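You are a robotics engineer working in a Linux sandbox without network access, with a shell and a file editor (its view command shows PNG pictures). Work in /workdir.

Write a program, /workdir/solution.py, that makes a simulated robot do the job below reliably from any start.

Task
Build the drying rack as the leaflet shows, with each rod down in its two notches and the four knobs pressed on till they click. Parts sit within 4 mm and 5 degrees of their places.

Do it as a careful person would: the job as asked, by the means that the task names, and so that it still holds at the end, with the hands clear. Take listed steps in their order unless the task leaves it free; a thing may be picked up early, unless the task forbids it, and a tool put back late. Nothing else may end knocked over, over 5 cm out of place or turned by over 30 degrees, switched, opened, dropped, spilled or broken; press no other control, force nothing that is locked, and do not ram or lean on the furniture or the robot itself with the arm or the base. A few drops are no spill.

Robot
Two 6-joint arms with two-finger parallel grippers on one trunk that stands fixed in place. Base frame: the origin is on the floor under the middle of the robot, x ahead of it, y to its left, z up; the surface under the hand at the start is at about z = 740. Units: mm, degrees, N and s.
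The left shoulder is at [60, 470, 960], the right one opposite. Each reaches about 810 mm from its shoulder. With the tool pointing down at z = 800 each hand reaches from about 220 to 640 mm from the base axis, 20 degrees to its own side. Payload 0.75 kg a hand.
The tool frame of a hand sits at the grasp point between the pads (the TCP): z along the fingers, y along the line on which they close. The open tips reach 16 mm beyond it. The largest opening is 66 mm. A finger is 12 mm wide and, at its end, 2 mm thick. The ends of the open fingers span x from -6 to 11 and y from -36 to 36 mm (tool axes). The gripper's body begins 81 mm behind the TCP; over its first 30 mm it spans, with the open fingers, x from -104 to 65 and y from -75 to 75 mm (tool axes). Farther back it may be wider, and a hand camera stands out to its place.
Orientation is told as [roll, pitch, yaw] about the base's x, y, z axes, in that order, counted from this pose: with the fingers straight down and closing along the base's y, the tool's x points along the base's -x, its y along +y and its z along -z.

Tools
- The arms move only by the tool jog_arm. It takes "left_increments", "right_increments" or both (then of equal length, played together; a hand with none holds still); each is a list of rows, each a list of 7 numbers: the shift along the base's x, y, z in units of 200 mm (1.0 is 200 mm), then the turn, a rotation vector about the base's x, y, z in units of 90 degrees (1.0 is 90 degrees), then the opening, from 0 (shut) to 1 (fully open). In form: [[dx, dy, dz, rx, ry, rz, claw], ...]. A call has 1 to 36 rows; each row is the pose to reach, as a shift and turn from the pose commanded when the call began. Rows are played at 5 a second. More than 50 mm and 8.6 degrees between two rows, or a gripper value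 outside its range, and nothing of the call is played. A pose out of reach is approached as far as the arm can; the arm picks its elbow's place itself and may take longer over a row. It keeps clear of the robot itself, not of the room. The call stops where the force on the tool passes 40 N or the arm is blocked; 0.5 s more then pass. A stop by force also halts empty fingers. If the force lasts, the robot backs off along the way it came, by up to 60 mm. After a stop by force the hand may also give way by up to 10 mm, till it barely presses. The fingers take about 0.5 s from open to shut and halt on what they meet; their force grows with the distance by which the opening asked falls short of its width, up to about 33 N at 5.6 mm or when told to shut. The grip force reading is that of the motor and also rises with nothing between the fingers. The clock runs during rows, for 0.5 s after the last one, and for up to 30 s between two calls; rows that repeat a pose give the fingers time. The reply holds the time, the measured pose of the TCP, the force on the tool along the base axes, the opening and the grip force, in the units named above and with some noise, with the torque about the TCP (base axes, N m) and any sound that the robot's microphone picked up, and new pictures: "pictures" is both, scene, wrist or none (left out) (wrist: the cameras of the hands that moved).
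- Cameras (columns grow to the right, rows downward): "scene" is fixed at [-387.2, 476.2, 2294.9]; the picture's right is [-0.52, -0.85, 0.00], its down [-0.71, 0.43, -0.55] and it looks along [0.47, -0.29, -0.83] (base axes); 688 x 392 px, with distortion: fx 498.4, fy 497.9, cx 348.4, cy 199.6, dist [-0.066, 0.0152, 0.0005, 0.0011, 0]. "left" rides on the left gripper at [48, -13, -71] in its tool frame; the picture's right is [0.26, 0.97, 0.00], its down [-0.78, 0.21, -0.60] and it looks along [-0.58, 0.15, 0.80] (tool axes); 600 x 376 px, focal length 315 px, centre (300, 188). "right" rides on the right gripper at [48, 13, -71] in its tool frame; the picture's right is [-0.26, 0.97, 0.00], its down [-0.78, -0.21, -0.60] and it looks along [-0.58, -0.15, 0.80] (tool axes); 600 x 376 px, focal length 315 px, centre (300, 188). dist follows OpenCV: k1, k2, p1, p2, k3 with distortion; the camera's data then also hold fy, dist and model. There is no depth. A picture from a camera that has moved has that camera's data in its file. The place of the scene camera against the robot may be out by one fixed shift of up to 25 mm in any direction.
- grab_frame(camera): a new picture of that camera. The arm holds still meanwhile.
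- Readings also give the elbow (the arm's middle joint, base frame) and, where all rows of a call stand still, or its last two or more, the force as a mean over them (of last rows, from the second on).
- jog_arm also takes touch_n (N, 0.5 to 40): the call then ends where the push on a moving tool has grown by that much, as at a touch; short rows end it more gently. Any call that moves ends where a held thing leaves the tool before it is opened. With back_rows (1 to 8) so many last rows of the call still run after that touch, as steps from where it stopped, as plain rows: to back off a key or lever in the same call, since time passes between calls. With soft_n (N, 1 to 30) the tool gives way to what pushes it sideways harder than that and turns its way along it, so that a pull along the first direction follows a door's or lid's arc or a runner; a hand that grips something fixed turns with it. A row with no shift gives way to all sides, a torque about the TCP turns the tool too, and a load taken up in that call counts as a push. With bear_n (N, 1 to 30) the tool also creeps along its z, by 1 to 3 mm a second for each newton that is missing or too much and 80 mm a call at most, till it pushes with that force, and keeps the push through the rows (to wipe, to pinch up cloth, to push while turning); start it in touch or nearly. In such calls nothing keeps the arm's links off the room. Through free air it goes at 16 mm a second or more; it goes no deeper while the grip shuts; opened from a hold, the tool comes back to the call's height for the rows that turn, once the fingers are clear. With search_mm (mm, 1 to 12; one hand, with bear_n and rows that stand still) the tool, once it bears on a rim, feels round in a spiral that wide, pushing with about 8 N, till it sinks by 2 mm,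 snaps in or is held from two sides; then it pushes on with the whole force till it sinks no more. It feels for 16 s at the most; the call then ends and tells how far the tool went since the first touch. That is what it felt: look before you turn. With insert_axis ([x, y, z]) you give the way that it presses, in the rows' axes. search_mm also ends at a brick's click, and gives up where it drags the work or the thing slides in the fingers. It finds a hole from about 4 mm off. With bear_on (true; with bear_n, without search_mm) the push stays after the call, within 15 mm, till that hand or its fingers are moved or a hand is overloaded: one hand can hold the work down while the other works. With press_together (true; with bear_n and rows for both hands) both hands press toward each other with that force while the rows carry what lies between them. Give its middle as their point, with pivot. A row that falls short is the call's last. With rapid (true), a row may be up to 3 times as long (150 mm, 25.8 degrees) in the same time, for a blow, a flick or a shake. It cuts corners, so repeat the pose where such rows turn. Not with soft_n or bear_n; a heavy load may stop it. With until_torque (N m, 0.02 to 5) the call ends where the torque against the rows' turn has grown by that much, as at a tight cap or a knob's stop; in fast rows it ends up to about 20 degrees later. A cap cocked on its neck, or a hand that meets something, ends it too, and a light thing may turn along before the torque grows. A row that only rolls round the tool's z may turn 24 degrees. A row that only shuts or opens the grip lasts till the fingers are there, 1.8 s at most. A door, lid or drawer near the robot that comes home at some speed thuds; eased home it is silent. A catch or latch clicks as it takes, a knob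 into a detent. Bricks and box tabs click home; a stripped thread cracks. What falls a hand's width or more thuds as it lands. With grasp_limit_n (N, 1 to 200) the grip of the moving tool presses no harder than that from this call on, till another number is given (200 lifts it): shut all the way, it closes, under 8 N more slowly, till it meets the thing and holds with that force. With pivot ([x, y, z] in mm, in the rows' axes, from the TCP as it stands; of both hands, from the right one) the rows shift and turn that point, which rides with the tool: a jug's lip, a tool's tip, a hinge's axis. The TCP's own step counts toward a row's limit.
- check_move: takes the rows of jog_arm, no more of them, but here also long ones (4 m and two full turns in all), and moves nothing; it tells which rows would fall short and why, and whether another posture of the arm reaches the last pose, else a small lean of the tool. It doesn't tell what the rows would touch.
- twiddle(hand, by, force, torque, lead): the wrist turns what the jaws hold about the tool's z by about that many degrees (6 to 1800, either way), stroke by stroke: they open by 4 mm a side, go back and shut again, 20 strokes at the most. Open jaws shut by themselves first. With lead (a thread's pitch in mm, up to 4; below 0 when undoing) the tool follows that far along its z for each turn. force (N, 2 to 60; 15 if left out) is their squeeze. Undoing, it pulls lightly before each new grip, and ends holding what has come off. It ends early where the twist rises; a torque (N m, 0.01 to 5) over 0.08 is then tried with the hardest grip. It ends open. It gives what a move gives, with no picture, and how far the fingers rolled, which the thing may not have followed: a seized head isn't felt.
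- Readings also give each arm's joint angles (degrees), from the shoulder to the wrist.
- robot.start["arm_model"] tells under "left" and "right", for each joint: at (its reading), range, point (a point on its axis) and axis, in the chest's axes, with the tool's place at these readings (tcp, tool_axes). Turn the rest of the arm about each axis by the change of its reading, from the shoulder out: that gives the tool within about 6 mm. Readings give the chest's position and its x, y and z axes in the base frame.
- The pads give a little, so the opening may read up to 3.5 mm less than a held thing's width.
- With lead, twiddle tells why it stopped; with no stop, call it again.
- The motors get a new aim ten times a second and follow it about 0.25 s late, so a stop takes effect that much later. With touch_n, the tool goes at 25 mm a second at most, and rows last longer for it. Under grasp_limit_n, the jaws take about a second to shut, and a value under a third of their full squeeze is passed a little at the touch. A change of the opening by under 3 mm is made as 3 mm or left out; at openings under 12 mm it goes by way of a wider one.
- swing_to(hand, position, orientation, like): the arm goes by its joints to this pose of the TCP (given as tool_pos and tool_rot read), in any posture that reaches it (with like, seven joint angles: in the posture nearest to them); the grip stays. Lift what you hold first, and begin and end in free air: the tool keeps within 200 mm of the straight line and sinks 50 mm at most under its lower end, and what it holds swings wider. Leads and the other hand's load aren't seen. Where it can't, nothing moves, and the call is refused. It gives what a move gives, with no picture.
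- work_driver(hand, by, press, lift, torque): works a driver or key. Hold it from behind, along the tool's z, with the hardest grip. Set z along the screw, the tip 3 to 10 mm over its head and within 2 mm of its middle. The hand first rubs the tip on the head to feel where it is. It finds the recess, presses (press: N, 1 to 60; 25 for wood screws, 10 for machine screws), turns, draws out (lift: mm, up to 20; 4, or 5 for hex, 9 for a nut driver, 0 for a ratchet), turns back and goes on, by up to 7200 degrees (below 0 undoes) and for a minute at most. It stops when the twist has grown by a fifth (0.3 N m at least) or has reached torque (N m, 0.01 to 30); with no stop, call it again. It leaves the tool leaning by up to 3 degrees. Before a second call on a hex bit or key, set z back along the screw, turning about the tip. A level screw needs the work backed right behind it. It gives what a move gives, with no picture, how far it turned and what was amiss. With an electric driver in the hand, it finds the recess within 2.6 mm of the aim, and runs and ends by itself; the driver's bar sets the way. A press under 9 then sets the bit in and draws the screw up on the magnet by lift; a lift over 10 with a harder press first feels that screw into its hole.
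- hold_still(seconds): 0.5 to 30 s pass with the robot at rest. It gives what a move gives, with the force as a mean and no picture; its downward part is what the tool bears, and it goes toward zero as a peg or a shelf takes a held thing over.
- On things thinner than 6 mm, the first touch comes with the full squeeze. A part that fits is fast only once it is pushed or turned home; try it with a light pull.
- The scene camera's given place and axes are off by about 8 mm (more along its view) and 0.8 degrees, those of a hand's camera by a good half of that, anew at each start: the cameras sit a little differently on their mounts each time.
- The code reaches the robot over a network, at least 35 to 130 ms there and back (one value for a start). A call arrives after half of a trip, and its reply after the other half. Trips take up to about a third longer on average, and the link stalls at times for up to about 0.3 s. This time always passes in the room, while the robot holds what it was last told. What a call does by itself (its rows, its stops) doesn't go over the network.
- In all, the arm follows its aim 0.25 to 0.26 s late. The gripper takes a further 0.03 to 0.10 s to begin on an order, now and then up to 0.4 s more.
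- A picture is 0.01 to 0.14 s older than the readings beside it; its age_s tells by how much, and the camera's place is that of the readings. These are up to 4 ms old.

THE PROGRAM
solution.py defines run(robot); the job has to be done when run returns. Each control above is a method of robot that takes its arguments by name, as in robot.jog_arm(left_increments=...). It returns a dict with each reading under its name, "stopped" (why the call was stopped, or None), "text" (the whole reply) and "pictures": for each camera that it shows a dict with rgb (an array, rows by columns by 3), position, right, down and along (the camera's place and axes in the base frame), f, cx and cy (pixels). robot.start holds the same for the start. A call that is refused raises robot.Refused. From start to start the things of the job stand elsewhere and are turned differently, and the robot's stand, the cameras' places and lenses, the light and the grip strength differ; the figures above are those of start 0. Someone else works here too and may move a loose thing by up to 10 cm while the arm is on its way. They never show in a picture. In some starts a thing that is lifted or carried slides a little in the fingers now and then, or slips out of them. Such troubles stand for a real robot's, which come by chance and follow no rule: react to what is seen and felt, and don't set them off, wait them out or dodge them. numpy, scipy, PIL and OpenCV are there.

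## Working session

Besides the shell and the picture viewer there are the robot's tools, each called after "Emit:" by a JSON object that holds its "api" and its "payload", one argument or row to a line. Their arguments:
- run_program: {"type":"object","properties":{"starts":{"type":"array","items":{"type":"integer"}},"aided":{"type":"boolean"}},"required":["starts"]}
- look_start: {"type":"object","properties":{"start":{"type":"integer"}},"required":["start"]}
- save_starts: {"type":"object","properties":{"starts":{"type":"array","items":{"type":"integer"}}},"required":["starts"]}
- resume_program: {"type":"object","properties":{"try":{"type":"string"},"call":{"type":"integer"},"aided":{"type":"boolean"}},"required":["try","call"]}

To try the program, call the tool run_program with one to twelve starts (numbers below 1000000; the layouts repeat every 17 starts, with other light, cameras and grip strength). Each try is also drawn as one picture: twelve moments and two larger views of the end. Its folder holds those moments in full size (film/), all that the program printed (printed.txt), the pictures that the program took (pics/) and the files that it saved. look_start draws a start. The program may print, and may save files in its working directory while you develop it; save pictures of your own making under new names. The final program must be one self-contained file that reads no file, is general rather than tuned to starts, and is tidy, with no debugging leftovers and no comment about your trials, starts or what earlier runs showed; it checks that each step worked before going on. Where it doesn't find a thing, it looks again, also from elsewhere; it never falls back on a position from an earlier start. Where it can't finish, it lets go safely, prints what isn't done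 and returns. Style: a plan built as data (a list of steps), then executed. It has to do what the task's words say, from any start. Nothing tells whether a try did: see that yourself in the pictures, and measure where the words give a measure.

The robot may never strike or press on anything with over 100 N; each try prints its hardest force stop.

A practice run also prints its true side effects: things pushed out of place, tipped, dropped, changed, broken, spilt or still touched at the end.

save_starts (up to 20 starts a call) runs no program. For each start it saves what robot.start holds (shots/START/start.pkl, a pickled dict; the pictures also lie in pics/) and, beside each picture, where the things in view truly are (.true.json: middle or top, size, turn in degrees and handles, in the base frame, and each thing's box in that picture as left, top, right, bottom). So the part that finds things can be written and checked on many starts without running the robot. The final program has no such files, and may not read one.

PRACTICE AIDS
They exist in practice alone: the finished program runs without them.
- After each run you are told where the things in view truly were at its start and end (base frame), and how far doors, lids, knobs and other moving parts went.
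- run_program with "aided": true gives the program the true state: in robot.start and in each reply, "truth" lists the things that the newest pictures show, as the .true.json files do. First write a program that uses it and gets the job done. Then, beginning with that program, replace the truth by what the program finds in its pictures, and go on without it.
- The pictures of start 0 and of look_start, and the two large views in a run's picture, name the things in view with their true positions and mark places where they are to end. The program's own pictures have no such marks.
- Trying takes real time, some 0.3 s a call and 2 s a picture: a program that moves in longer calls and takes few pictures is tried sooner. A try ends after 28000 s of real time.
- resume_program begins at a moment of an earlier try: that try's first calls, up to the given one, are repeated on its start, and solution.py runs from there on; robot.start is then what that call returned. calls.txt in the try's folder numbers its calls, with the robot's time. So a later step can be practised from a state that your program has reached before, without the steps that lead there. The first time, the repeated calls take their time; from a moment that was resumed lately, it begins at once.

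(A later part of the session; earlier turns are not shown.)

View /workdir/runs/017_start5/film.png

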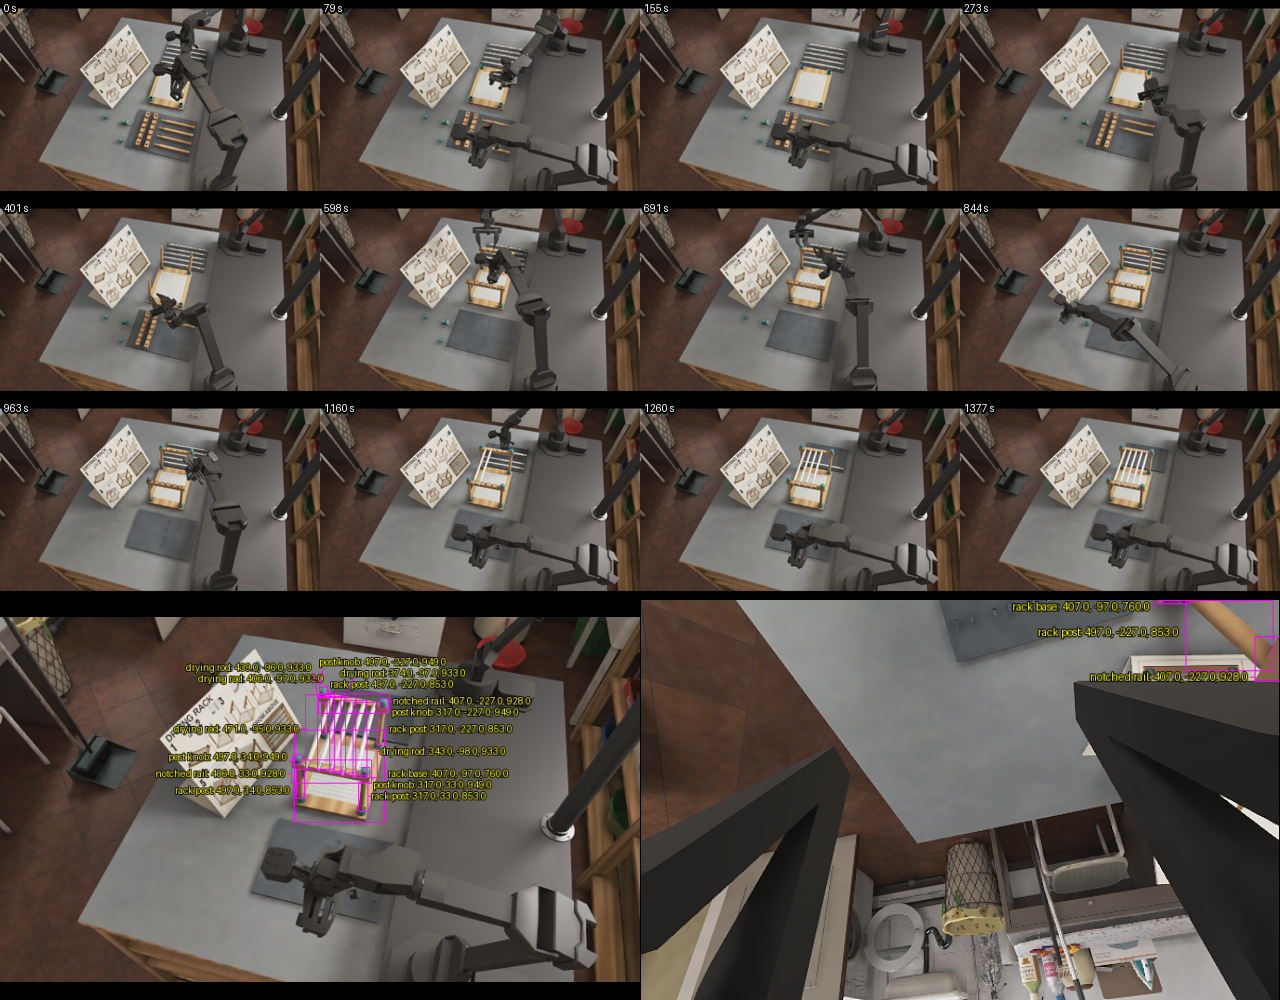

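```bash
cd /workdir && wc -l src/*.py dev/hooks.py && cat src/s1.py src/s2.py
```

```text
   415 src/s1.py
   248 src/s2.py
   122 src/s3.py
   337 src/s4.py
   288 src/s5.py
   176 src/s6.py
   133 src/s7.py
   286 src/s8.py
   215 src/s9.py
    93 dev/hooks.py
  2313 total
"""Builds the drying rack: posts, rails, knobs and rods, in the leaflet's order.

The joints' readings are some degrees off, so one filter estimates both arms' errors and
the poses of all parts from their outlines in the cameras. One hand fits a part while the
other watches it from the side. Lengths are in mm, angles in degrees, forces in N.
"""
import copy
import functools
import itertools
import re
from collections import Counter, namedtuple

import cv2
import numpy as np
from scipy.sparse.csgraph import dijkstra
from scipy.spatial.distance import cdist
from scipy.spatial.transform import Rotation

HANDS = ("left", "right")
OTHER = {"left": "right", "right": "left"}
SIDE = {"left": 1, "right": -1}
X, Y, Z = np.eye(3)
TABLE = 740.0
BOARD = 8.0
WORK_AREA = np.array([[190.0, -610.0], [850.0, 610.0]])


class Mishap(Exception):
    """Something did not go as planned; the step is looked at afresh."""


# ---------------------------------------------------------------- geometry

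def unit(v):
    v = np.asarray(v, float)
    return v / (np.linalg.norm(v, axis=-1, keepdims=True) + 1e-12)


def norm(v):
    return float(np.linalg.norm(v))


def turn(vector):
    """The rotation matrix of a rotation vector."""
    return cv2.Rodrigues(np.radians(np.asarray(vector, float)))[0]


def turns(vectors):
    return Rotation.from_rotvec(np.radians(vectors)).as_matrix()


def turn_of(rotation):
    return np.degrees(Rotation.from_matrix(rotation).as_rotvec())


def angle(a, b):
    return float(np.degrees(np.arctan2(norm(np.cross(a, b)), np.dot(a, b))))


def turn_between(a, b):
    return unit(np.cross(a, b)) * angle(a, b)


def heading(degrees):
    return np.array([np.cos(np.radians(degrees)), np.sin(np.radians(degrees)), 0.0])


def bearing(v):
    return float(np.degrees(np.arctan2(v[1], v[0])))


def pose(position=(0, 0, 0), rotation=np.eye(3)):
    """A 4 x 4 frame, or a stack of them."""
    position = np.asarray(position, float)
    out = np.zeros(np.broadcast_shapes(position.shape[:-1], rotation.shape[:-2]) + (4, 4))
    out[..., :3, :3], out[..., :3, 3], out[..., 3, 3] = rotation, position, 1
    return out


def turned(vector):
    return pose(rotation=turn(vector))


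def origin(frame):
    return frame[..., :3, 3]


def along(axis, position):
    """A frame whose z is this axis and whose y is level."""
    z = unit(axis)
    y = unit(np.cross(z, Z if abs(z[2]) < 0.97 else X))
    return pose(position, np.column_stack([np.cross(y, z), y, z]))


def inverse(frame):
    return pose(-frame[:3, :3].T @ frame[:3, 3], frame[:3, :3].T)


def place(frame, points):
    return np.asarray(points, float) @ frame[:3, :3].T + frame[:3, 3]


def nudge(frame, step):
    """The frame shifted by step[:3] and turned about its own origin by step[3:]."""
    return pose(frame[:3, 3] + step[:3], turn(step[3:6]) @ frame[:3, :3])


def shifted(frame, shift):
    return pose(origin(frame) + shift, frame[..., :3, :3])


def swung(frame, vector, centre):
    rotation = turn(vector)
    return pose(centre + rotation @ (frame[:3, 3] - centre), rotation @ frame[:3, :3])


def step_to(start, end):
    return np.r_[end[:3, 3] - start[:3, 3], turn_of(end[:3, :3] @ start[:3, :3].T)]


def lever(arm):
    """Carries a small step of a frame over to a point that lies this far from it."""
    out = np.eye(6)
    out[:3, 3:] = np.radians([[0, arm[2], -arm[1]], [-arm[2], 0, arm[0]], [arm[1], -arm[0], 0]])
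    return out


def in_axes(frame):
    """Carries a small step from a frame's axes over to those of its parent."""
    out = np.zeros((6, 6))
    out[:3, :3] = out[3:, 3:] = frame[:3, :3]
    return out


def spread(shift, twist):
    """A covariance of steps from standard deviations, one or three of each kind."""
    return np.diag(np.r_[np.broadcast_to(shift, 3), np.broadcast_to(twist, 3)] ** 2.0)


def orthonormal(rotation):
    u, _, v = np.linalg.svd(rotation)
    return u @ v


# ---------------------------------------------------------------- solids

WOOD, TEAL, WHITE, LIGHT, DARK, GLARE = range(6)
Solids = namedtuple("Solids", "centre half round tone")


def joined(pieces):
    return type(pieces[0])(*map(np.concatenate, zip(*pieces)))


def box(low, high, tone, rounded=(0, 0, 0)):
    low, high = np.array([low], float), np.array([high], float)
    return Solids((low + high) / 2, (high - low) / 2, np.array([rounded], bool), np.array([tone]))


def cylinder(radius, z0, z1, tone, x=0.0, y=0.0):
    return box((x - radius, y - radius, z0), (x + radius, y + radius, z1), tone, (1, 1, 0))


def balls(centres, radii):
    return Solids(centres, np.outer(radii, [1, 1, 1]), np.ones((len(radii), 3), bool),
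                  np.full(len(radii), DARK))


class Scene:
    """Solids in the base frame, from a list of (owner, solids, frame)."""

    def __init__(self, things):
        self.owners = [owner for owner, _, _ in things]
        counts = [len(solids.tone) for _, solids, _ in things]
        self.owner = np.repeat(np.arange(len(things)), counts)
        self.axes = np.repeat([frame[:3, :3] for _, _, frame in things], counts, axis=0)
        self.centre, self.half, self.round, self.tone = joined(
            [solids._replace(centre=place(frame, solids.centre)) for _, solids, frame in things])
        self.radius = self.half[:, 0] * self.round[:, 0]
        self.bound = np.hypot(self.radius, np.linalg.norm(self.half * ~self.round, axis=1))

    def hit(self, eye, rays, without=None):
        """The length of each unit ray up to the first solid, and that solid's tone."""
        offset = self.centre - eye
        near = (offset ** 2).sum(1)[:, None] - (offset @ rays.T) ** 2 < self.bound[:, None] ** 2
        near &= np.array([owner is not without for owner in self.owners])[self.owner, None]
        solid, ray = np.nonzero(near)
        start = -np.einsum("mi,mij->mj", offset, self.axes)[solid]
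        way = np.einsum("pi,pij->pj", rays[ray], self.axes[solid])
        way[np.abs(way) < 1e-9] = 1e-9
        a, b = (-self.half[solid] - start) / way, (self.half[solid] - start) / way
        enter, leave = np.minimum(a, b).max(1), np.maximum(a, b).min(1)
        start, way = start * self.round[solid], way * self.round[solid]
        square = (way ** 2).sum(1) + 1e-18
        middle = -(start * way).sum(1) / square
        chord = middle ** 2 - ((start ** 2).sum(1) - self.radius[solid] ** 2) / square
        chord = np.where(self.round[solid, 0], np.sqrt(np.maximum(chord, 0)), np.inf)
        enter, leave = np.maximum(enter, middle - chord), np.minimum(leave, middle + chord)
        depth = np.full(near.shape, np.inf)
        depth[solid, ray] = np.where((enter < leave) & (leave > 0), enter, np.inf)
        length = depth.min(0)
        return length, np.where(np.isfinite(length), self.tone[depth.argmin(0)], -1)

    def distance(self, points, limit):
        """How far each point is from the nearest solid, up to its limit."""
        out = np.array(np.broadcast_to(limit, points.shape[:-1]), float).ravel()
        flat = points.reshape(-1, 3)
        for m in range(len(self.tone)):
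            extent = np.abs(self.axes[m]) @ self.half[m]
            near = np.flatnonzero(np.abs(flat[:, 2] - self.centre[m, 2]) < extent[2] + out)
            for k in (1, 0):
                near = near[np.abs(flat[near, k] - self.centre[m, k]) < extent[k] + out[near]]
            if len(near):
                local = np.abs((flat[near] - self.centre[m]) @ self.axes[m])
                off = local - self.half[m]
                if self.round[m, 0]:
                    radial = np.linalg.norm(local[:, self.round[m]], axis=1) - self.radius[m]
                    off = np.column_stack([radial, off[:, ~self.round[m]]])
                gap = np.linalg.norm(np.maximum(off, 0), axis=1) + np.minimum(off.max(1), 0)
                out[near] = np.minimum(out[near], gap)
        return out.reshape(points.shape[:-1])


# ---------------------------------------------------------------- the parts' shapes

Edges = namedtuple("Edges", "point along outward tone")


def line(a, b, outward, tone, spacing):
    a, b = np.asarray(a, float), np.asarray(b, float)
    n = max(1, int(round(norm(b - a) / spacing)))
    points = a + np.outer((np.arange(n) + 0.5) / n, b - a)
    return Edges(points, np.tile(b - a, (n, 1)), np.tile(outward, (n, 1)), np.full(n, tone))


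def ring(radius, spacing):
    n = max(16, int(2 * np.pi * radius / spacing))
    at = np.arange(n) * 2 * np.pi / n
    cos, sin, zero = np.cos(at), np.sin(at), np.zeros(n)
    return np.column_stack([cos, sin, zero]), np.column_stack([-sin, cos, zero])


def hole(centre, radius, spacing):
    """The rim of a hole, which is darker than the face round it."""
    radial, tangent = ring(radius, spacing)
    return Edges(centre + radius * radial, tangent, -radial, np.full(len(radial), LIGHT))


def lathe_outline(profile, tone, centre, eye, spacing):
    """The outline, seen from eye, of a profile of (radius, height) spun about z."""
    seen_from = eye - centre
    off_axis = max(norm(seen_from[:2]), 1e-6)
    normals = unit(np.diff(profile, axis=0)[:, ::-1] * [1, -1])
    pieces = []
    for (r0, z0), (r1, z1) in zip(profile, profile[1:]):
        if z1 - z0 > 1.5:
            cosine = (r0 + (r1 - r0) / (z1 - z0) * (seen_from[2] - z0)) / off_axis
            for side in (-1, 1) if abs(cosine) < 1 else ():
                out = heading(bearing(seen_from) + side * np.degrees(np.arccos(cosine)))
                pieces.append(line(centre + out * r0 + Z * z0, centre + out * r1 + Z * z1,
                                   out, tone, spacing if z1 - z0 > 25 else spacing / 2))
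    for (r, z), below, above in zip(profile[1:], normals, normals[1:]):
        if below[0] * above[1] - below[1] * above[0] > 0:
            radial, tangent = ring(r, spacing / 2.5)
            sight = np.column_stack([radial @ seen_from - r, np.full(len(radial), seen_from[2] - z)])
            rim = (sight @ below > 0) != (sight @ above > 0)
            mean = below + above
            pieces.append(Edges((centre + radial * r + Z * z)[rim], tangent[rim],
                                (radial * mean[0] + Z * mean[1])[rim], np.full(rim.sum(), tone)))
    return pieces


def prism_outline(profile, half_width, tone, eye, spacing):
    """The outline of an anticlockwise profile of (x, z) drawn out along y."""
    corners = np.insert(np.array(profile, float), 1, 0, axis=1)
    following = np.roll(corners, -1, axis=0)
    normals = unit(np.cross(Y, following - corners))
    facing = (normals * (eye - corners)).sum(1) > 0
    convex = np.cross(normals, np.roll(normals, 1, axis=0))[:, 1] > 0
    pieces = []
    for i, (a, b) in enumerate(zip(corners, following)):
        for side in (-1, 1):
            shift = side * half_width * Y
            if facing[i] != (side * eye[1] > half_width):
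                pieces.append(line(a + shift, b + shift, normals[i] + side * Y, tone, spacing))
            elif facing[i] and normals[i, 2] > 0.99 and norm(b - a) > 10:
                pieces.append(line(a + shift, b + shift, side * Y, LIGHT, spacing))
        if convex[i] and facing[i] != facing[i - 1]:
            pieces.append(line(a - half_width * Y, a + half_width * Y,
                               normals[i] + normals[i - 1], tone, spacing / 2))
    return pieces


class Turned:
    """A round part; its z is its axis and its origin its middle."""
    round, axis = True, Z

    def __init__(self, name, tone, profile, solids, rests, bore=None):
        self.name, self.tone, self.profile, self.bore = name, tone, profile, bore
        self.solids = joined([cylinder(*sizes, tone) for sizes in solids])
        self.radius = max(r for r, _ in profile)
        self.length = profile[-1][1] - profile[0][1]
        self.rests = [turn(Y * tilt) for tilt in rests]

    def outline(self, eye, spacing):
        pieces = lathe_outline(self.profile, self.tone, np.zeros(3), eye, spacing)
        if self.bore and -eye[2] > self.length / 2 + 0.3 * norm(eye):
            pieces.append(hole(-Z * self.length / 2, self.bore, spacing / 2))
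        return joined(pieces)


class Rail:
    """Its x runs along it, its z points out of the notches, its origin is its middle."""
    name, tone, round, radius, length, axis = "rail", WOOD, False, 10.0, 208.0, X
    NOTCHES = (-64.0, -32.0, 0.0, 32.0, 64.0)
    HOLES = (-90.0, 90.0)
    NOTCH = ((6.4, 10), (4.4, 8), (4.4, 4), (2.2, 1.1), (-2.2, 1.1), (-4.4, 4), (-4.4, 8), (-6.4, 10))

    def __init__(self):
        notches = [(at + x, z) for at in self.NOTCHES[::-1] for x, z in self.NOTCH]
        self.profile = [(-104, -10), (104, -10), (104, 10)] + notches + [(-104, 10)]
        walls = [-104] + [at + x for at in self.NOTCHES for x in (-4.8, 4.8)] + [104]
        lands = [box((a, -10, 1), (b, 10, 10), WOOD) for a, b in zip(walls[::2], walls[1::2])]
        self.solids = joined([box((-104, -10, -10), (104, 10, 1), WOOD)] + lands)
        self.rests = [turn(X * roll) for roll in (0, 90, 180, 270)]

    def outline(self, eye, spacing):
        pieces = prism_outline(self.profile, 10.0, WOOD, eye, spacing)
        if abs(eye[2]) > 10 + 0.25 * norm(eye):
            pieces += [hole(X * at + Z * 10 * np.sign(eye[2]), 4.9, spacing / 2) for at in self.HOLES]
        return joined(pieces)


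class Base:
    """Its origin lies on the table under its middle, its y runs along its long side."""
    name, tone, round, radius, length, axis = "base", WOOD, False, 108.0, 300.0, None
    TOP, RIM, TRAY = 18.1, 40.0, (85.3, 105.3)
    SOCKETS = {(x, y): np.array([90.0 * x, 130.0 * y, 0.0]) for x in (-1, 1) for y in (-1, 1)}
    SOCKET = [(0, 17.5), (13, 17.5), (13, 39), (12, 40), (0, 40)]

    def __init__(self):
        self.solids = joined([box((-107.5, -149.5, 0), (107.5, 149.5, 17), WOOD),
                              box((-85, -105, 16), (85, 105, 17.8), WHITE)]
                             + [cylinder(13, 18, 39.5, TEAL, *at[:2]) for at in self.SOCKETS.values()])

    def outline(self, eye, spacing):
        pieces = []
        for a, b, tray, board in ((X, Y, self.TRAY, (108, 150)), (Y, X, self.TRAY[::-1], (150, 108))):
            for side in (-1, 1):
                middle = side * a * tray[0] + Z * self.TOP
                pieces.append(line(middle - b * tray[1], middle + b * tray[1], side * a, WHITE, 2 * spacing))
                if side * eye @ a < board[0]:
                    middle = side * a * (board[0] - 0.3) + Z * (self.TOP - 1.4)
                    half = b * (board[1] - 5)
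                    pieces.append(line(middle - half, middle + half, side * a + Z, WOOD, 3 * spacing))
        for at in self.SOCKETS.values():
            pieces += lathe_outline(self.SOCKET, TEAL, at, eye, spacing)
        return joined(pieces)


class Leaflet:
    """Its origin is the middle of its lower edge, its z runs up it, its x out of its back."""
< truncated lines 375-407 >
...       for side in (-1, 1):
            front, outer, back, root, root_outer = self.at(
                [self.FRONT, self.OUTER, self.BACK, self.ROOT_BACK, self.ROOT_OUTER], side)
            pieces.append(line(outer, root_outer, np.array([0.3, side, 0.6]), DARK, spacing))
            if side * eye[1] < self.gap / 2 - 6:
                pieces.append(line(back, root, -side * Y, DARK, spacing))
                pieces.append(line(front - X, back + X, -side * Y, DARK, spacing / 2))
        return joined(pieces)


BASE, RAIL, LEAFLET = Base(), Rail(), Leaflet()
POST = Turned("post", WOOD,
              [(0, -95), (7, -95), (8, -94), (8, 65), (4.45, 65), (4.45, 92), (2.5, 95), (0, 95)],
              [(8, -95, 65), (4.4, 65, 93.5)], rests=(90,))
ROD = Turned("rod", LIGHT,
             [(0, -142), (3.2, -142), (4, -141.2), (4, -119), (5, -119), (6, -118), (6, 118),
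              (5, 119), (4, 119), (4, 141.2), (3.2, 142), (0, 142)],
             [(6, -118.5, 118.5), (4, -141.5, 141.5)], rests=(90,))
KNOB = Turned("knob", TEAL, [(0, -10.4), (10.9, -10.4), (10.9, 6.5), (8.5, 10.4), (0, 10.4)],
              [(10.9, -10.4, 6.5), (8.5, 6.5, 10.4)], rests=(0, 90, 135, 180), bore=4.5)
PLATFORM = box((-260, -620, 780), (175, 620, 835), DARK)
from s1 import *


# ---------------------------------------------------------------- pictures

Sight = namedtuple("Sight", "point normal tone")
Fit = namedtuple("Fit", "frame information pull support count")


class Picture:
    """One picture with its camera's optics, split into the tones that outlines show in."""

    def __init__(self, shot):
        self.frame = pose(shot["position"], orthonormal(np.column_stack(
            [shot["right"], shot["down"], shot["along"]])))
        self.focal = np.array([shot["f"], shot.get("fy") or shot["f"]])
        self.centre = np.array([shot["cx"] - 0.5, shot["cy"] - 1.0])
        self.rgb = np.asarray(shot["rgb"])
        if shot.get("dist") is not None:
            optics = np.eye(3)
            optics[0, 0], optics[1, 1], optics[:2, 2] = *self.focal, self.centre
            self.rgb = cv2.undistort(self.rgb, optics, np.asarray(shot["dist"], float))
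        self.size = np.array(self.rgb.shape[1::-1])
        colour = self.rgb.astype(np.float32)
        sample = colour[::4, ::4].reshape(-1, 3)
        grey = sample[(np.ptp(sample, axis=1) < 0.22 * sample.max(1)) & (sample.max(1) > 60)]
        if len(grey) > 300:
            colour /= np.median(grey / grey.mean(1, keepdims=True), axis=0)
        red, green, blue = cv2.split(colour)
        light = (red + green + blue) / 3
        self.tones = [red - blue, green - red, blue - 0.5 * red, light, -light, np.maximum(light, 130)]
        red, green, blue = cv2.split(cv2.GaussianBlur(colour, (0, 0), 1.0))
        light = (red + green + blue) / 3 + 25
        wood = np.minimum((red - blue) / light - 0.2, 2 * (green / (red + 5) - 0.56))
        self.classes = {WOOD: np.clip(wood / 0.08, -1, 1),
                        TEAL: np.clip(((green - red) / light - 0.15) / 0.06, -1, 1),
                        LIGHT: 3 * np.log(light / 130) - np.clip(wood / 0.08, 0, 1)}
        self.free = np.ones(self.rgb.shape[:2], np.uint8)
        self.hiding = [("platform", PLATFORM, pose())]
        self.scene = Scene(self.hiding)

    def pixels(self, points):
        local = place(inverse(self.frame), points)
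        depth = local[..., 2:]
        return np.where(depth > 1, local[..., :2] / np.maximum(depth, 1) * self.focal + self.centre, -1e3)

    def read(self, image, pixels):
        grid = pixels.astype(np.float32)
        return cv2.remap(image, grid[..., 0], grid[..., 1], cv2.INTER_LINEAR,
                         borderMode=cv2.BORDER_REPLICATE)

    def shows(self, pixels):
        at = np.clip(pixels, 0, self.size - 1).astype(int)
        inside = ((pixels > 4) & (pixels < self.size - 5)).all(-1)
        return inside & (self.free[at[..., 1], at[..., 0]] > 0)

    def cover(self, hulls, margin):
        """Marks what these convex things, which lie in front of the camera, hide."""
        for hull in hulls:
            local = place(inverse(self.frame), hull)
            local = local[local[:, 2] > 0.5]
            corners = np.clip(local[:, :2] / local[:, 2:] * self.focal + self.centre, -2e4, 2e4)
            shape = cv2.convexHull(corners.astype(np.int32))
            cv2.fillConvexPoly(self.free, shape, 0)
            cv2.polylines(self.free, [shape], True, 0, int(2 * margin + 1))

    def sight(self, shape, frame, body=None, everywhere=False):
        """The points of a shape's outline that should show here, in the shape's own frame."""
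        eye = origin(self.frame)
        local_eye = place(inverse(frame), eye)
        edges = shape.outline(local_eye, np.clip(norm(local_eye) / 60, 2, 8))
        normal = unit(np.cross(edges.point - local_eye, edges.along))
        normal *= np.sign((normal * edges.outward).sum(1))[:, None]
        keep = everywhere | self.shows(self.pixels(place(frame, edges.point)))
        point, normal, tone = edges.point[keep], normal[keep], edges.tone[keep]
        if not keep.any():
            return Sight(point, normal, tone)
        rays = place(frame, point + 0.9 * normal) - eye
        own, own_tone = Scene([(shape, shape.solids, frame)]).hit(eye, unit(rays))
        other, other_tone = self.scene.hit(eye, unit(rays), without=body)
        behind = np.where(own < other, own_tone, other_tone)
        keep = (np.minimum(own, other) > np.linalg.norm(rays, axis=1) - 3) & (behind != tone)
        if shape is ROD:
            keep &= behind != WHITE
            tone = np.where(behind == WOOD, WHITE, tone)
        return Sight(point[keep], normal[keep], tone[keep])

    def gradients(self, sight, frame):
        """The outline's pixels, its normals there, and its pixels' shift per step of the frame."""
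        point, normal = place(frame, sight.point), sight.normal @ frame[:3, :3].T
        depth = np.maximum((point - origin(self.frame)) @ self.frame[:3, 2], 10)
        flat = normal @ self.frame[:3, :2]
        scale = self.focal[0] / depth / np.maximum(np.linalg.norm(flat, axis=1), 0.2)
        rates = np.hstack([normal, np.radians(np.cross(point - origin(frame), normal))])
        return self.pixels(point), unit(flat), rates * scale[:, None], scale

    def contrast(self, sight, frames, width):
        """For each frame, how much the tones drop across the outline, this far to each side."""
        score = np.zeros(len(frames))
        rotations, shifts = frames[:, :3, :3].transpose(0, 2, 1), origin(frames)[:, None]
        for tone in np.unique(sight.tone):
            rows = np.flatnonzero(sight.tone == tone)
            rows = rows[::len(rows) // 120 + 1]
            inner, outer = (self.pixels((sight.point[rows] + side * sight.normal[rows]) @ rotations + shifts)
                            for side in (-width, width))
            image = cv2.blur(self.tones[tone], (3, 3))
            drop = np.tanh((self.read(image, inner) - self.read(image, outer)) / 25)
            score += np.where(self.shows(inner) & self.shows(outer), drop, 0.3).sum(1)
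        return score

    def find_edges(self, pixels, normals, tones, reach):
        """For each pixel, how far along its normal its tone drops off, and by how much."""
        steps = np.arange(-np.ceil(reach.max()) - 2, np.ceil(reach.max()) + 2.1, 0.5)
        across = normals[:, ::-1] * [-1, 1]
        drop = np.zeros((len(pixels), len(steps) - 4))

        def drops(tone, rows):
            grid = pixels[rows, None] + steps[:, None] * normals[rows, None]
            profile = sum(self.read(self.tones[tone], grid + k * across[rows, None]) for k in (-1, 0, 1))
            return (profile[:, :-4] + profile[:, 1:-3] - profile[:, 3:-1] - profile[:, 4:]) / 6

        for tone in np.unique(tones):
            rows = tones == tone
            drop[rows] = drops(tone, rows)
            if tone == TEAL:
                # The glossy plastic turns grey where it is seen at a slant.
                shading = np.minimum(np.abs(drops(LIGHT, rows)), 30)
                drop[rows] += 0.4 * shading * np.clip(drop[rows] / 3 + 0.7, 0, 1)
            elif tone == WOOD:
                drop[rows] += np.clip(0.3 * drops(GLARE, rows), 0, 15)
        steps = steps[3:-3]
        before, here, after = drop[:, :-2], drop[:, 1:-1], drop[:, 2:]
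        peaks = (here >= before) & (here > after) & (np.abs(steps) <= reach[:, None])
        merit = peaks * np.sqrt(np.maximum(here, 0)) * np.exp(-0.5 * (steps / reach[:, None]) ** 2)
        best = np.arange(len(pixels)), merit.argmax(1)
        a, b, c = before[best], here[best], after[best]
        found = merit[best] > 0
        return steps[best[1]] + found * 0.25 * (a - c) / np.minimum(a - 2 * b + c, -1e-6), b * found


def grope(shape, frame, doubt, pictures, body=None, samples=400):
    """Moves a roughly known frame to where the shape's outline shows most contrast."""
    random = np.random.RandomState(0)
    certainty = np.linalg.inv(doubt)
    mean, scatter = np.zeros(6), doubt
    width = min(0.7 * shape.radius, np.sqrt(doubt[:3, :3].trace()) / 2 + 3, 18)
    for width in np.geomspace(width, max(1.5, width / 4), 6):
        steps = mean + random.randn(samples, 6) @ np.linalg.cholesky(scatter).T
        frames = pose(origin(frame) + steps[:, :3], turns(steps[:, 3:]) @ frame[:3, :3])
        score = -0.5 * ((steps @ certainty) * steps).sum(1)
        for picture in pictures:
            sight = picture.sight(shape, nudge(frame, mean), body, everywhere=True)
            score += picture.contrast(sight, frames, width)
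        best = steps[np.argsort(-score)[:samples // 16]]
        mean, scatter = best.mean(0), 1.5 * np.cov(best.T) + 0.01 * scatter
    return nudge(frame, mean)


def fit_outline(shape, frame, doubt, pictures, body=None, start=None):
    """Fits a shape's outline to the pictures' edges; the result is a step from frame."""
    certainty = np.diag(np.r_[np.zeros(6), np.full(5, 0.8)])
    certainty[:6, :6] = np.linalg.inv(doubt)
    state = np.r_[np.zeros(6) if start is None else step_to(frame, start), np.zeros(5)]
    sighted = None
    for narrowing in (1, 0.6, 0.3, 0.12, 0):
        current = nudge(frame, state)
        if sighted is None or norm(state[:6] - sighted) > 2:
            sighted = state[:6].copy()
            sights = [(picture, picture.sight(shape, current, body)) for picture in pictures]
            sights = [(picture, sight) for picture, sight in sights if len(sight.tone)]
            count = sum(len(sight.tone) for _, sight in sights)
            if count < 12:
                return Fit(current, None, None, 0.0, count)
        rows = []
        for picture, sight in sights:
            pixels, normals, rates, scale = picture.gradients(sight, current)
            reach = np.minimum(3 * np.sqrt(((rates @ doubt) * rates).sum(1)), 4 + 6 * scale)
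            noise = np.hypot(0.3, 0.15 * scale)
            reach = np.maximum(narrowing * reach, 1 + 3 * noise)
            found, strength = picture.find_edges(pixels, normals, sight.tone, reach)
            biases = np.eye(5)[sight.tone] * noise[:, None]
            rows.append((np.hstack([rates, biases]), found, strength > 6, reach, noise))
        rates, found, clear, reach, noise = map(np.concatenate, zip(*rows))
        found = found + rates[:, :6] @ state[:6]
        for _ in range(3):
            miss = found - rates @ state
            weights = clear / (1 + (miss / (0.4 * reach)) ** 2) ** 2 / noise ** 2 / 3
            information, pull = rates.T @ (rates * weights[:, None]), rates.T @ (weights * found)
            state = np.linalg.solve(information + certainty, pull)
    matched = clear & (np.abs(found - rates @ state) < 2.7 * noise)
    support = matched.mean()
    if shape.axis is not None and shape.length > 50:
        ends = np.abs(unit(rates[:, :3]) @ current[:3, :3] @ shape.axis) > 0.4
        support = min(support, (matched[ends].sum() + 3) / (ends.sum() + 3) + 0.15)
    biases = information[:6, 6:] @ np.linalg.inv(information[6:, 6:] + certainty[6:, 6:])
    return Fit(nudge(frame, state), information[:6, :6] - biases @ information[6:, :6],
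               pull[:6] - biases @ pull[6:], float(support), count)


def plan_view(pictures, tone, height, low, high, cell, without=()):
    """What the pictures show of a tone's class on a level plane, and where they show it."""
    grid = np.stack(np.meshgrid(np.arange(low[0], high[0], cell), np.arange(low[1], high[1], cell),
                                [height], indexing="ij"), -1)[:, :, 0]
    total, weight = np.zeros((2,) + grid.shape[:2], np.float32)
    for picture in pictures:
        pixels = picture.pixels(grid)
        shown = picture.shows(pixels)
        rays = grid[shown] - origin(picture.frame)
        lengths = np.linalg.norm(rays, axis=1)
        hiding = Scene([*picture.hiding, *without])
        depth, behind = hiding.hit(origin(picture.frame), unit(rays))
        share = np.zeros(shown.shape, np.float32)
        share[shown] = (depth > lengths - 3) * (behind != tone) * (300 / lengths) ** 2
        total += share * picture.read(picture.classes[tone], pixels)
        weight += share
    return total / (weight + 1e-6), (weight > 0).astype(np.float32)


def footprint(shape, rotation, cell):
    """Masks, seen from above, of a shape's own tone and of the other tones in and round it."""
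    band = max(7.0, 2 * cell)
    at = np.arange(-1 - (shape.length + shape.radius) // (2 * cell) - band // cell, 1) * cell
    at = np.r_[at, -at[-2::-1]]
    grid = np.stack(np.meshgrid(at, at, [0.0], indexing="ij"), -1).reshape(-1, 3)
    tones = Scene([(shape, shape.solids, pose(rotation=rotation))]).hit(Z * 1e4, unit(grid - Z * 1e4))[1]
    own = (tones == shape.tone).reshape(len(at), -1).astype(np.float32)
    size = int(2 * round(band / cell) + 1)
    whole = cv2.dilate((tones >= 0).reshape(own.shape).astype(np.float32),
                       cv2.getStructuringElement(cv2.MORPH_ELLIPSE, (size, size)))
    return own, whole - own


def match_footprint(shape, rotation, yaws, view, shown, cell):
    """For each cell, how well the shape stands out there at its best yaw, and that yaw."""
    masks = footprint(shape, rotation, cell)
    middle = (len(masks[0]) - 1) / 2
    scores = []
    for yaw in yaws:
        spin = cv2.getRotationMatrix2D((middle, middle), float(yaw), 1.0)
        means, shares = [], []
        for mask in masks:
            mask = cv2.warpAffine(mask, spin, mask.shape)
            mask /= mask.sum()
            shares.append(cv2.filter2D(shown, -1, mask, borderType=cv2.BORDER_CONSTANT))
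            means.append(cv2.filter2D(view, -1, mask, borderType=cv2.BORDER_CONSTANT)
                         / np.maximum(shares[-1], 0.05))
        scores.append((means[0] - means[1]) / 2 * np.sqrt(np.maximum(np.minimum(*shares), 0)))
    return np.max(scores, axis=0), np.asarray(yaws)[np.argmax(scores, axis=0)]
```

```bash
cd /workdir && cat src/s4.py
```

```text
from s3 import *


# ---------------------------------------------------------------- what is where

CALIBRATION = np.array([1.3, 0.7, 0.7, 2.3, 2.3, 3.5,  0.02, 0.02, 0.04, 0.15, 0.15, 0.15])
FLEX = np.array([0.0, 0.0, 0.04, 0.4, 0.2, 0.2])
WOBBLE = spread(0.5, 0.15)
OUTLINE_ERROR = spread(0.12, 0.08)
PARTS = {POST: 4, RAIL: 2, KNOB: 4, ROD: 5}
RANGE = {POST: 600.0, RAIL: 600.0, KNOB: 380.0, ROD: 500.0}
PAD = np.array([3.4, 0.0, 10.0])


class Arm:
    """An arm's readings, and its errors: joint offsets, joint flex and the tool's wobble."""

    def __init__(self, hand, slot):
        self.hand, self.slot = hand, slot
        self.joints, self.gap = np.zeros(6), FULL_GAP
        self.errors = np.r_[np.zeros(6), FLEX, np.zeros(6)]
        self.load = np.zeros(6)

    def posture(self):
        return self.joints + self.errors[:6] + self.errors[6:12] * self.load

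    def reading_for(self, posture, push=0.0):
        return posture - self.errors[:6] - self.errors[6:12] * load(self.hand, posture, push)


class Body:
    """A thing with a frame in its parent: the room (None), an arm's tool or the base."""

    def __init__(self, shape, slot):
        self.shape, self.slot = shape, slot
        self.parent = self.frame = self.last_seen = None


class World:
    """A Kalman filter over both arms' errors and the frames of all cameras and things."""

    def __init__(self):
        self.arms = {hand: Arm(hand, slice(18 * i, 18 * i + 18)) for i, hand in enumerate(HANDS)}
        shapes = [None] * 5 + [BASE, LEAFLET] + [shape for shape, n in PARTS.items() for _ in range(n)]
        self.bodies = [Body(shape, slice(36 + 6 * i, 42 + 6 * i)) for i, shape in enumerate(shapes)]
        self.cameras = dict(zip(HANDS + ("scene",), self.bodies))
        self.fingers = dict(zip(HANDS, self.bodies[3:]))
        self.backdrops = {hand: [] for hand in HANDS}
        self.base, self.leaflet, *self.parts = self.bodies[5:]
        self.doubt = np.zeros((self.bodies[-1].slot.stop,) * 2)
        for hand, arm in self.arms.items():
            self.doubt[arm.slot, arm.slot] = np.diag(np.r_[CALIBRATION ** 2, WOBBLE.diagonal()])
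            self.put(self.fingers[hand], pose(), spread(0, 0), arm)

    def locate(self, thing):
        """A thing's frame in the room, and how the filter's errors move it."""
        rates = np.zeros((6, len(self.doubt)))
        if thing is None:
            return pose(), rates
        if isinstance(thing, Arm):
            joints = jacobian(thing.hand, thing.posture())
            rates[:, thing.slot] = np.hstack([joints, joints * thing.load, np.eye(6)])
            return nudge(tool_at(thing.hand, thing.posture()), thing.errors[12:]), rates
        parent, rates = self.locate(thing.parent)
        frame = parent @ thing.frame
        rates = lever(origin(frame) - origin(parent)) @ rates
        rates[:, thing.slot] += in_axes(parent)
        return frame, rates

    def frame(self, thing):
        if thing is None:
            return pose()
        if isinstance(thing, Arm):
            return nudge(tool_at(thing.hand, thing.posture()), thing.errors[12:])
        return self.frame(thing.parent) @ thing.frame

    def relative(self, thing, reference):
        """A thing's frame in the room, and how the errors move it against the reference."""
        (frame, rates), (other, other_rates) = self.locate(thing), self.locate(reference)
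        return frame, rates - lever(origin(frame) - origin(other)) @ other_rates

    def uncertainty(self, thing, reference):
        rates = self.relative(thing, reference)[1]
        return rates @ self.doubt @ rates.T

    def put(self, body, frame, doubt, parent=None):
        """Starts a body afresh at this frame in its parent."""
        body.frame, body.parent = frame, parent
        self.doubt[body.slot] = self.doubt[:, body.slot] = 0
        self.doubt[body.slot, body.slot] = doubt

    def attach(self, body, parent):
        frame, rates = self.relative(body, parent)
        holder = self.frame(parent)
        change = np.eye(len(self.doubt))
        change[body.slot] = in_axes(holder).T @ rates
        self.doubt = change @ self.doubt @ change.T
        body.frame, body.parent = inverse(holder) @ frame, parent

    def loosen(self, body, doubt):
        self.doubt[body.slot, body.slot] += doubt

    def shake(self, arm, kept, strength=1.0):
        """Forgets a share of the tool's wobble, which changes as the arm moves or presses."""
        wobble = slice(arm.slot.start + 12, arm.slot.stop)
        arm.errors[12:] *= kept
        self.doubt[wobble] *= kept
        self.doubt[:, wobble] *= kept
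        self.doubt[wobble, wobble] += (1 - kept ** 2) * strength ** 2 * WOBBLE

    def read(self, arm, joints, gap, push):
        moved = norm(joints - arm.joints)
        if moved > 0.25:
            self.shake(arm, np.exp(-moved / 14 - 0.03))
        arm.joints, arm.gap, arm.load = joints, gap, load(arm.hand, joints, push)

    def update(self, rates, information, pull, error):
        """Takes in a measurement of rates @ errors that has this much systematic error."""
        blur = np.linalg.inv(np.eye(6) + information @ error)
        information, pull = blur @ information, blur @ pull
        shared = self.doubt @ rates.T
        gain = shared @ np.linalg.inv(np.eye(6) + information @ rates @ shared)
        self.doubt = self.doubt - gain @ information @ shared.T
        self.doubt = (self.doubt + self.doubt.T) / 2
        correction = gain @ pull
        for arm in self.arms.values():
            arm.errors += correction[arm.slot]
        for body in self.bodies:
            if body.frame is not None:
                body.frame = nudge(body.frame, correction[body.slot])

    def assume(self, body, expected, doubt):
        """Takes it that the body is about at this frame in its parent."""
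        rates = np.zeros((6, len(self.doubt)))
        rates[:, body.slot] = np.eye(6)
        information = np.linalg.inv(doubt)
        self.update(rates, information, information @ step_to(body.frame, expected), spread(0, 0))

    def held(self, hand):
        return next((part for part in self.parts if part.parent is self.arms[hand]), None)

    def known(self):
        return [body for body in [self.base, self.leaflet] + self.parts if body.frame is not None]

    def loose(self, shape):
        return [part for part in self.known() if part.shape is shape and part.parent is None]

    def forget(self, part):
        part.last_seen = origin(self.frame(part))
        part.frame = part.parent = None

    def solids(self, bodies, hands=()):
        things = [("platform", PLATFORM, pose())]
        things += [(body, body.shape.solids, self.frame(body)) for body in bodies]
        for hand in hands:
            arm = self.arms[hand]
            centres, radii = arm_balls(hand, arm.posture(), gripper_balls(arm.gap))
            things.append((arm, balls(centres[0], radii), pose()))
        return things

    def play(self, body):
        """How far a body may have gone unnoticed, in its parent's axes."""
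        if body is self.base:
            return spread((5, 5, 0.01), (0.01, 0.01, 2))
        if isinstance(body.parent, Arm):
            arm = lever(origin(body.frame) - PAD)
            return arm @ spread((4, 0.4, 4), (1.5, 10, 1.5)) @ arm.T
        return spread((4, 4, 2), (2, 2, 3)) if body.shape is not KNOB else spread(3, 8)

    # -------- seeing

    def develop(self, name, shot):
        """Makes a picture of a shot, with what is known to block its view."""
        picture, camera = Picture(shot), self.cameras[name]
        if camera.frame is None and name in HANDS:
            mount = inverse(tool_at(name, self.arms[name].joints)) @ picture.frame
            self.put(camera, mount, spread(5, 0.6), self.arms[name])
        elif camera.frame is None:
            self.put(camera, picture.frame, spread(18, 0.8))
        picture.frame = self.frame(camera)
        others = [hand for hand in HANDS if hand != name]
        aloft = [body for body in self.known() if body is self.leaflet or isinstance(body.parent, Arm)]
        picture.hiding = self.solids(aloft, others)
        picture.scene = Scene(self.solids(self.known(), others))
        return picture

    def see(self, name, picture):
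        """Updates everything from a picture; tells how well each body in view matched."""
        camera = self.cameras[name]
        if name in HANDS:
            self.see_fingers(name, picture)
        matches = {}
        for body in self.known():
            if body in self.parts and norm(origin(self.frame(body) - picture.frame)) > RANGE[body.shape]:
                continue
            support = self.see_body(body, camera, picture)
            if support is not None:
                matches[body] = support
        picture.frame = self.frame(camera)
        return matches

    def see_fingers(self, hand, picture):
        """Places the camera against the fingers, in a blend of pictures, and masks the fingers."""
        camera, body, arm = self.cameras[hand], self.fingers[hand], self.arms[hand]
        shape = Fingers(arm.gap)
        if hand in self.backdrops and arm.gap > FULL_GAP - 1.5:
            self.backdrops[hand].append(picture.tones[DARK])
            blend = copy.copy(picture)
            blend.tones = {DARK: np.mean(self.backdrops[hand], axis=0)}
            frame, rates = self.relative(body, camera)
            doubt = rates @ self.doubt @ rates.T + spread(0.2, 0.1)
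            if len(self.backdrops[hand]) >= 4:
                fit = fit_outline(shape, frame, doubt, [blend], start=grope(shape, frame, doubt, [blend]))
                if fit.support > 0.9:
                    self.update(rates, fit.information, fit.pull, spread(0.4, 0.5))
                    del self.backdrops[hand]
        picture.frame = self.frame(camera)
        margin = 5 + 5 * np.sqrt(self.doubt[camera.slot, camera.slot][:3, :3].trace())
        picture.cover([place(self.frame(arm), hull) for hull in shape.hulls()], margin)

    def see_body(self, body, camera, picture):
        picture.frame = self.frame(camera)
        frame, rates = self.relative(body, camera)
        doubt = rates @ self.doubt @ rates.T + OUTLINE_ERROR
        vague = np.sqrt(doubt[:3, :3].trace()) > 7
        if vague and len(picture.sight(body.shape, frame, body).tone) < 40:
            return None
        start = grope(body.shape, frame, doubt, [picture], body) if vague else None
        fit = fit_outline(body.shape, frame, doubt, [picture], body, start)
        if fit.count < 18:
            return None
        step = step_to(frame, fit.frame)
        surprise = step @ np.linalg.solve(doubt, step)
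        if (fit.support < 0.65 or surprise > 20) and fit.count > 25 and body is not self.leaflet:
            axes = in_axes(self.frame(body.parent))
            doubt = doubt + axes @ self.play(body) @ axes.T
            start = grope(body.shape, frame, doubt, [picture], body, samples=240)
            wider = fit_outline(body.shape, frame, doubt, [picture], body, start)
            if wider.count > 25 and wider.support > max(0.7, fit.support + 0.15 * (surprise <= 20) - 0.03):
                self.loosen(body, self.play(body))
                fit = wider
        if fit.support > 0.55:
            self.update(rates, fit.information, fit.pull, OUTLINE_ERROR * (1 + 60 * (body is self.leaflet)))
        return fit.support

    # -------- finding

    def find_base(self, picture):
        view, shown = plan_view([picture], WOOD, TABLE + BASE.TOP, *WORK_AREA, 5.0)
        score, yaws = match_footprint(BASE, np.eye(3), np.arange(-60, 61, 4), view, shown, 5.0)
        best = np.unravel_index(score.argmax(), score.shape)
        frame = pose([*(WORK_AREA[0] + 5.0 * np.array(best)), TABLE], turn(Z * yaws[best]))
        doubt = spread((10, 10, 5), (0.5, 0.5, 3))
        fit = fit_outline(BASE, grope(BASE, frame, doubt, [picture], self.base), doubt, [picture], self.base)
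        if fit.support < 0.6 or fit.count < 50:
            return False
        self.put(self.base, frame, spread((25, 25, 0.05), (0.02, 0.02, 3)))
        self.see_body(self.base, self.cameras["scene"], picture)
        return True

    def find_leaflet(self, picture):
        """Tries every stand on the table with the leaflet's face toward the robot."""
        stands = np.array(list(itertools.product(range(500, 880, 14), range(-380, 381, 14), range(-32, 33, 4))))
        frames = pose(stands * [1, 1, 0] + TABLE * Z, turns(stands * Z) @ turn(Y * LEAFLET.LEAN))
        sight = picture.sight(LEAFLET, frames[len(frames) // 2], everywhere=True)
        doubt, fits = spread((8, 8, 1), (0.5, 1, 2.5)), []
        for frame in frames[np.argsort(-picture.contrast(sight, frames, 14))[:40:5]]:
            fits.append(fit_outline(LEAFLET, grope(LEAFLET, frame, doubt, [picture]), doubt, [picture]))
        best = max(fits, key=lambda fit: fit.support * min(fit.count, 40))
        if best.support > 0.45:
            self.put(self.leaflet, best.frame, spread((10, 10, 1), (1, 1, 3)))
        return best.support > 0.45

    def find_parts(self, shapes, pictures, low, high):
        """Gives the lost parts of these shapes the places where the pictures show them."""
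        found = []
        for tone in {shape.tone for shape in shapes}:
            alike = [shape for shape in shapes if shape.tone == tone]
            known = self.solids([body for body in self.known() if not isinstance(body.parent, Arm)])
            for score, centre, yaw in self.candidates(alike, pictures, low, high, known):
                taken = known + [(shape, shape.solids, frame) for _, shape, frame in found]
                if Scene(taken).distance(centre[None], 20)[0] > (6 if tone == TEAL else 3):
                    trials = [self.try_part(shape, centre, yaw, pictures) for shape in alike]
                    best = max(trials, key=lambda trial: trial[0])
                    if best[0] > 0.5 and Scene(taken).distance(origin(best[2])[None], 20)[0] > 2:
                        found.append(best)
        placed = []
        for _, shape, frame in sorted(found, key=lambda trial: -trial[0]):
            part = next((part for part in self.parts if part.shape is shape and part.frame is None), None)
            if part:
                self.put(part, frame, spread(2, 6 if shape is KNOB else 1.5))
                placed.append(part)
        return placed

    def candidates(self, shapes, pictures, low, high, known, cell=2.0):
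        peaks = []
        for height in (TABLE + 12, TABLE + 20, TABLE + 30):
            view, shown = plan_view(pictures, shapes[0].tone, height, low, high, cell, known)
            for shape in shapes:
                yaws = [0] if shape is KNOB else np.arange(0, 180, 3)
                score, yaw = match_footprint(shape, shape.rests[0], yaws, view, shown, cell)
                tops = (score >= cv2.dilate(score, np.ones((9, 9)))) & (score > 0.3)
                peaks += [(score[i, j], np.r_[low[:2] + cell * np.array([i, j]), height], yaw[i, j])
                          for i, j in zip(*np.nonzero(tops))]
        kept = []
        for peak in sorted(peaks, key=lambda peak: -peak[0]):
            offsets = [(peak[1] - centre) @ turn(Z * yaw) for _, centre, yaw in kept]
            if all(abs(x) > shapes[0].length / 2 + 3 or abs(y) > 14 for x, y, _ in offsets):
                kept.append(peak)
        return kept[:9]

    def try_part(self, shape, centre, yaw, pictures, body=None):
        """The best match, with its frame, of a part that rests about here in any way."""
        pictures = sorted(pictures, key=lambda picture: -len(
            picture.sight(shape, pose(centre, turn(Z * yaw) @ shape.rests[0]), body).tone))[:3]
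        doubt = spread(4, 14) if shape is KNOB else spread((5, 5, 5), 3)
        frame = grope(shape, pose(centre, turn(Z * yaw) @ shape.rests[0]), doubt, pictures, body, 240)
        fits = []
        for rest in shape.rests:
            for spin in (0,) if shape is ROD or abs(rest[2, 2]) > 0.99 else (
                    np.arange(0, 360, 45) if shape is KNOB else (0, 180) if shape is POST else (0,)):
                rotation = turn(Z * spin) @ frame[:3, :3] @ shape.rests[0].T @ rest
                if shape is KNOB:
                    rotation = turn(Z * spin) @ rest
                guess = pose(origin(frame), rotation)
                if shape is not KNOB:
                    slide = np.outer(rotation @ shape.axis, rotation @ shape.axis)
                    wide = spread(1.5, 1)
                    wide[:3, :3] += 15 ** 2 * slide
                    guess = grope(shape, guess, wide, pictures, body, 160)
                fits.append(fit_outline(shape, guess, spread(2.5, 14 if shape is KNOB else 2), pictures, body))
        rated = []
        for fit in sorted(fits, key=lambda fit: -fit.support)[:4]:
            singly = [fit_outline(shape, fit.frame, spread(0.7, 0.5), [picture], body) for picture in pictures]
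            support = sum(one.support * one.count for one in singly) / (sum(one.count for one in singly) + 8)
            rated.append((support, shape, fit.frame))
        return max(rated, key=lambda trial: trial[0])
```

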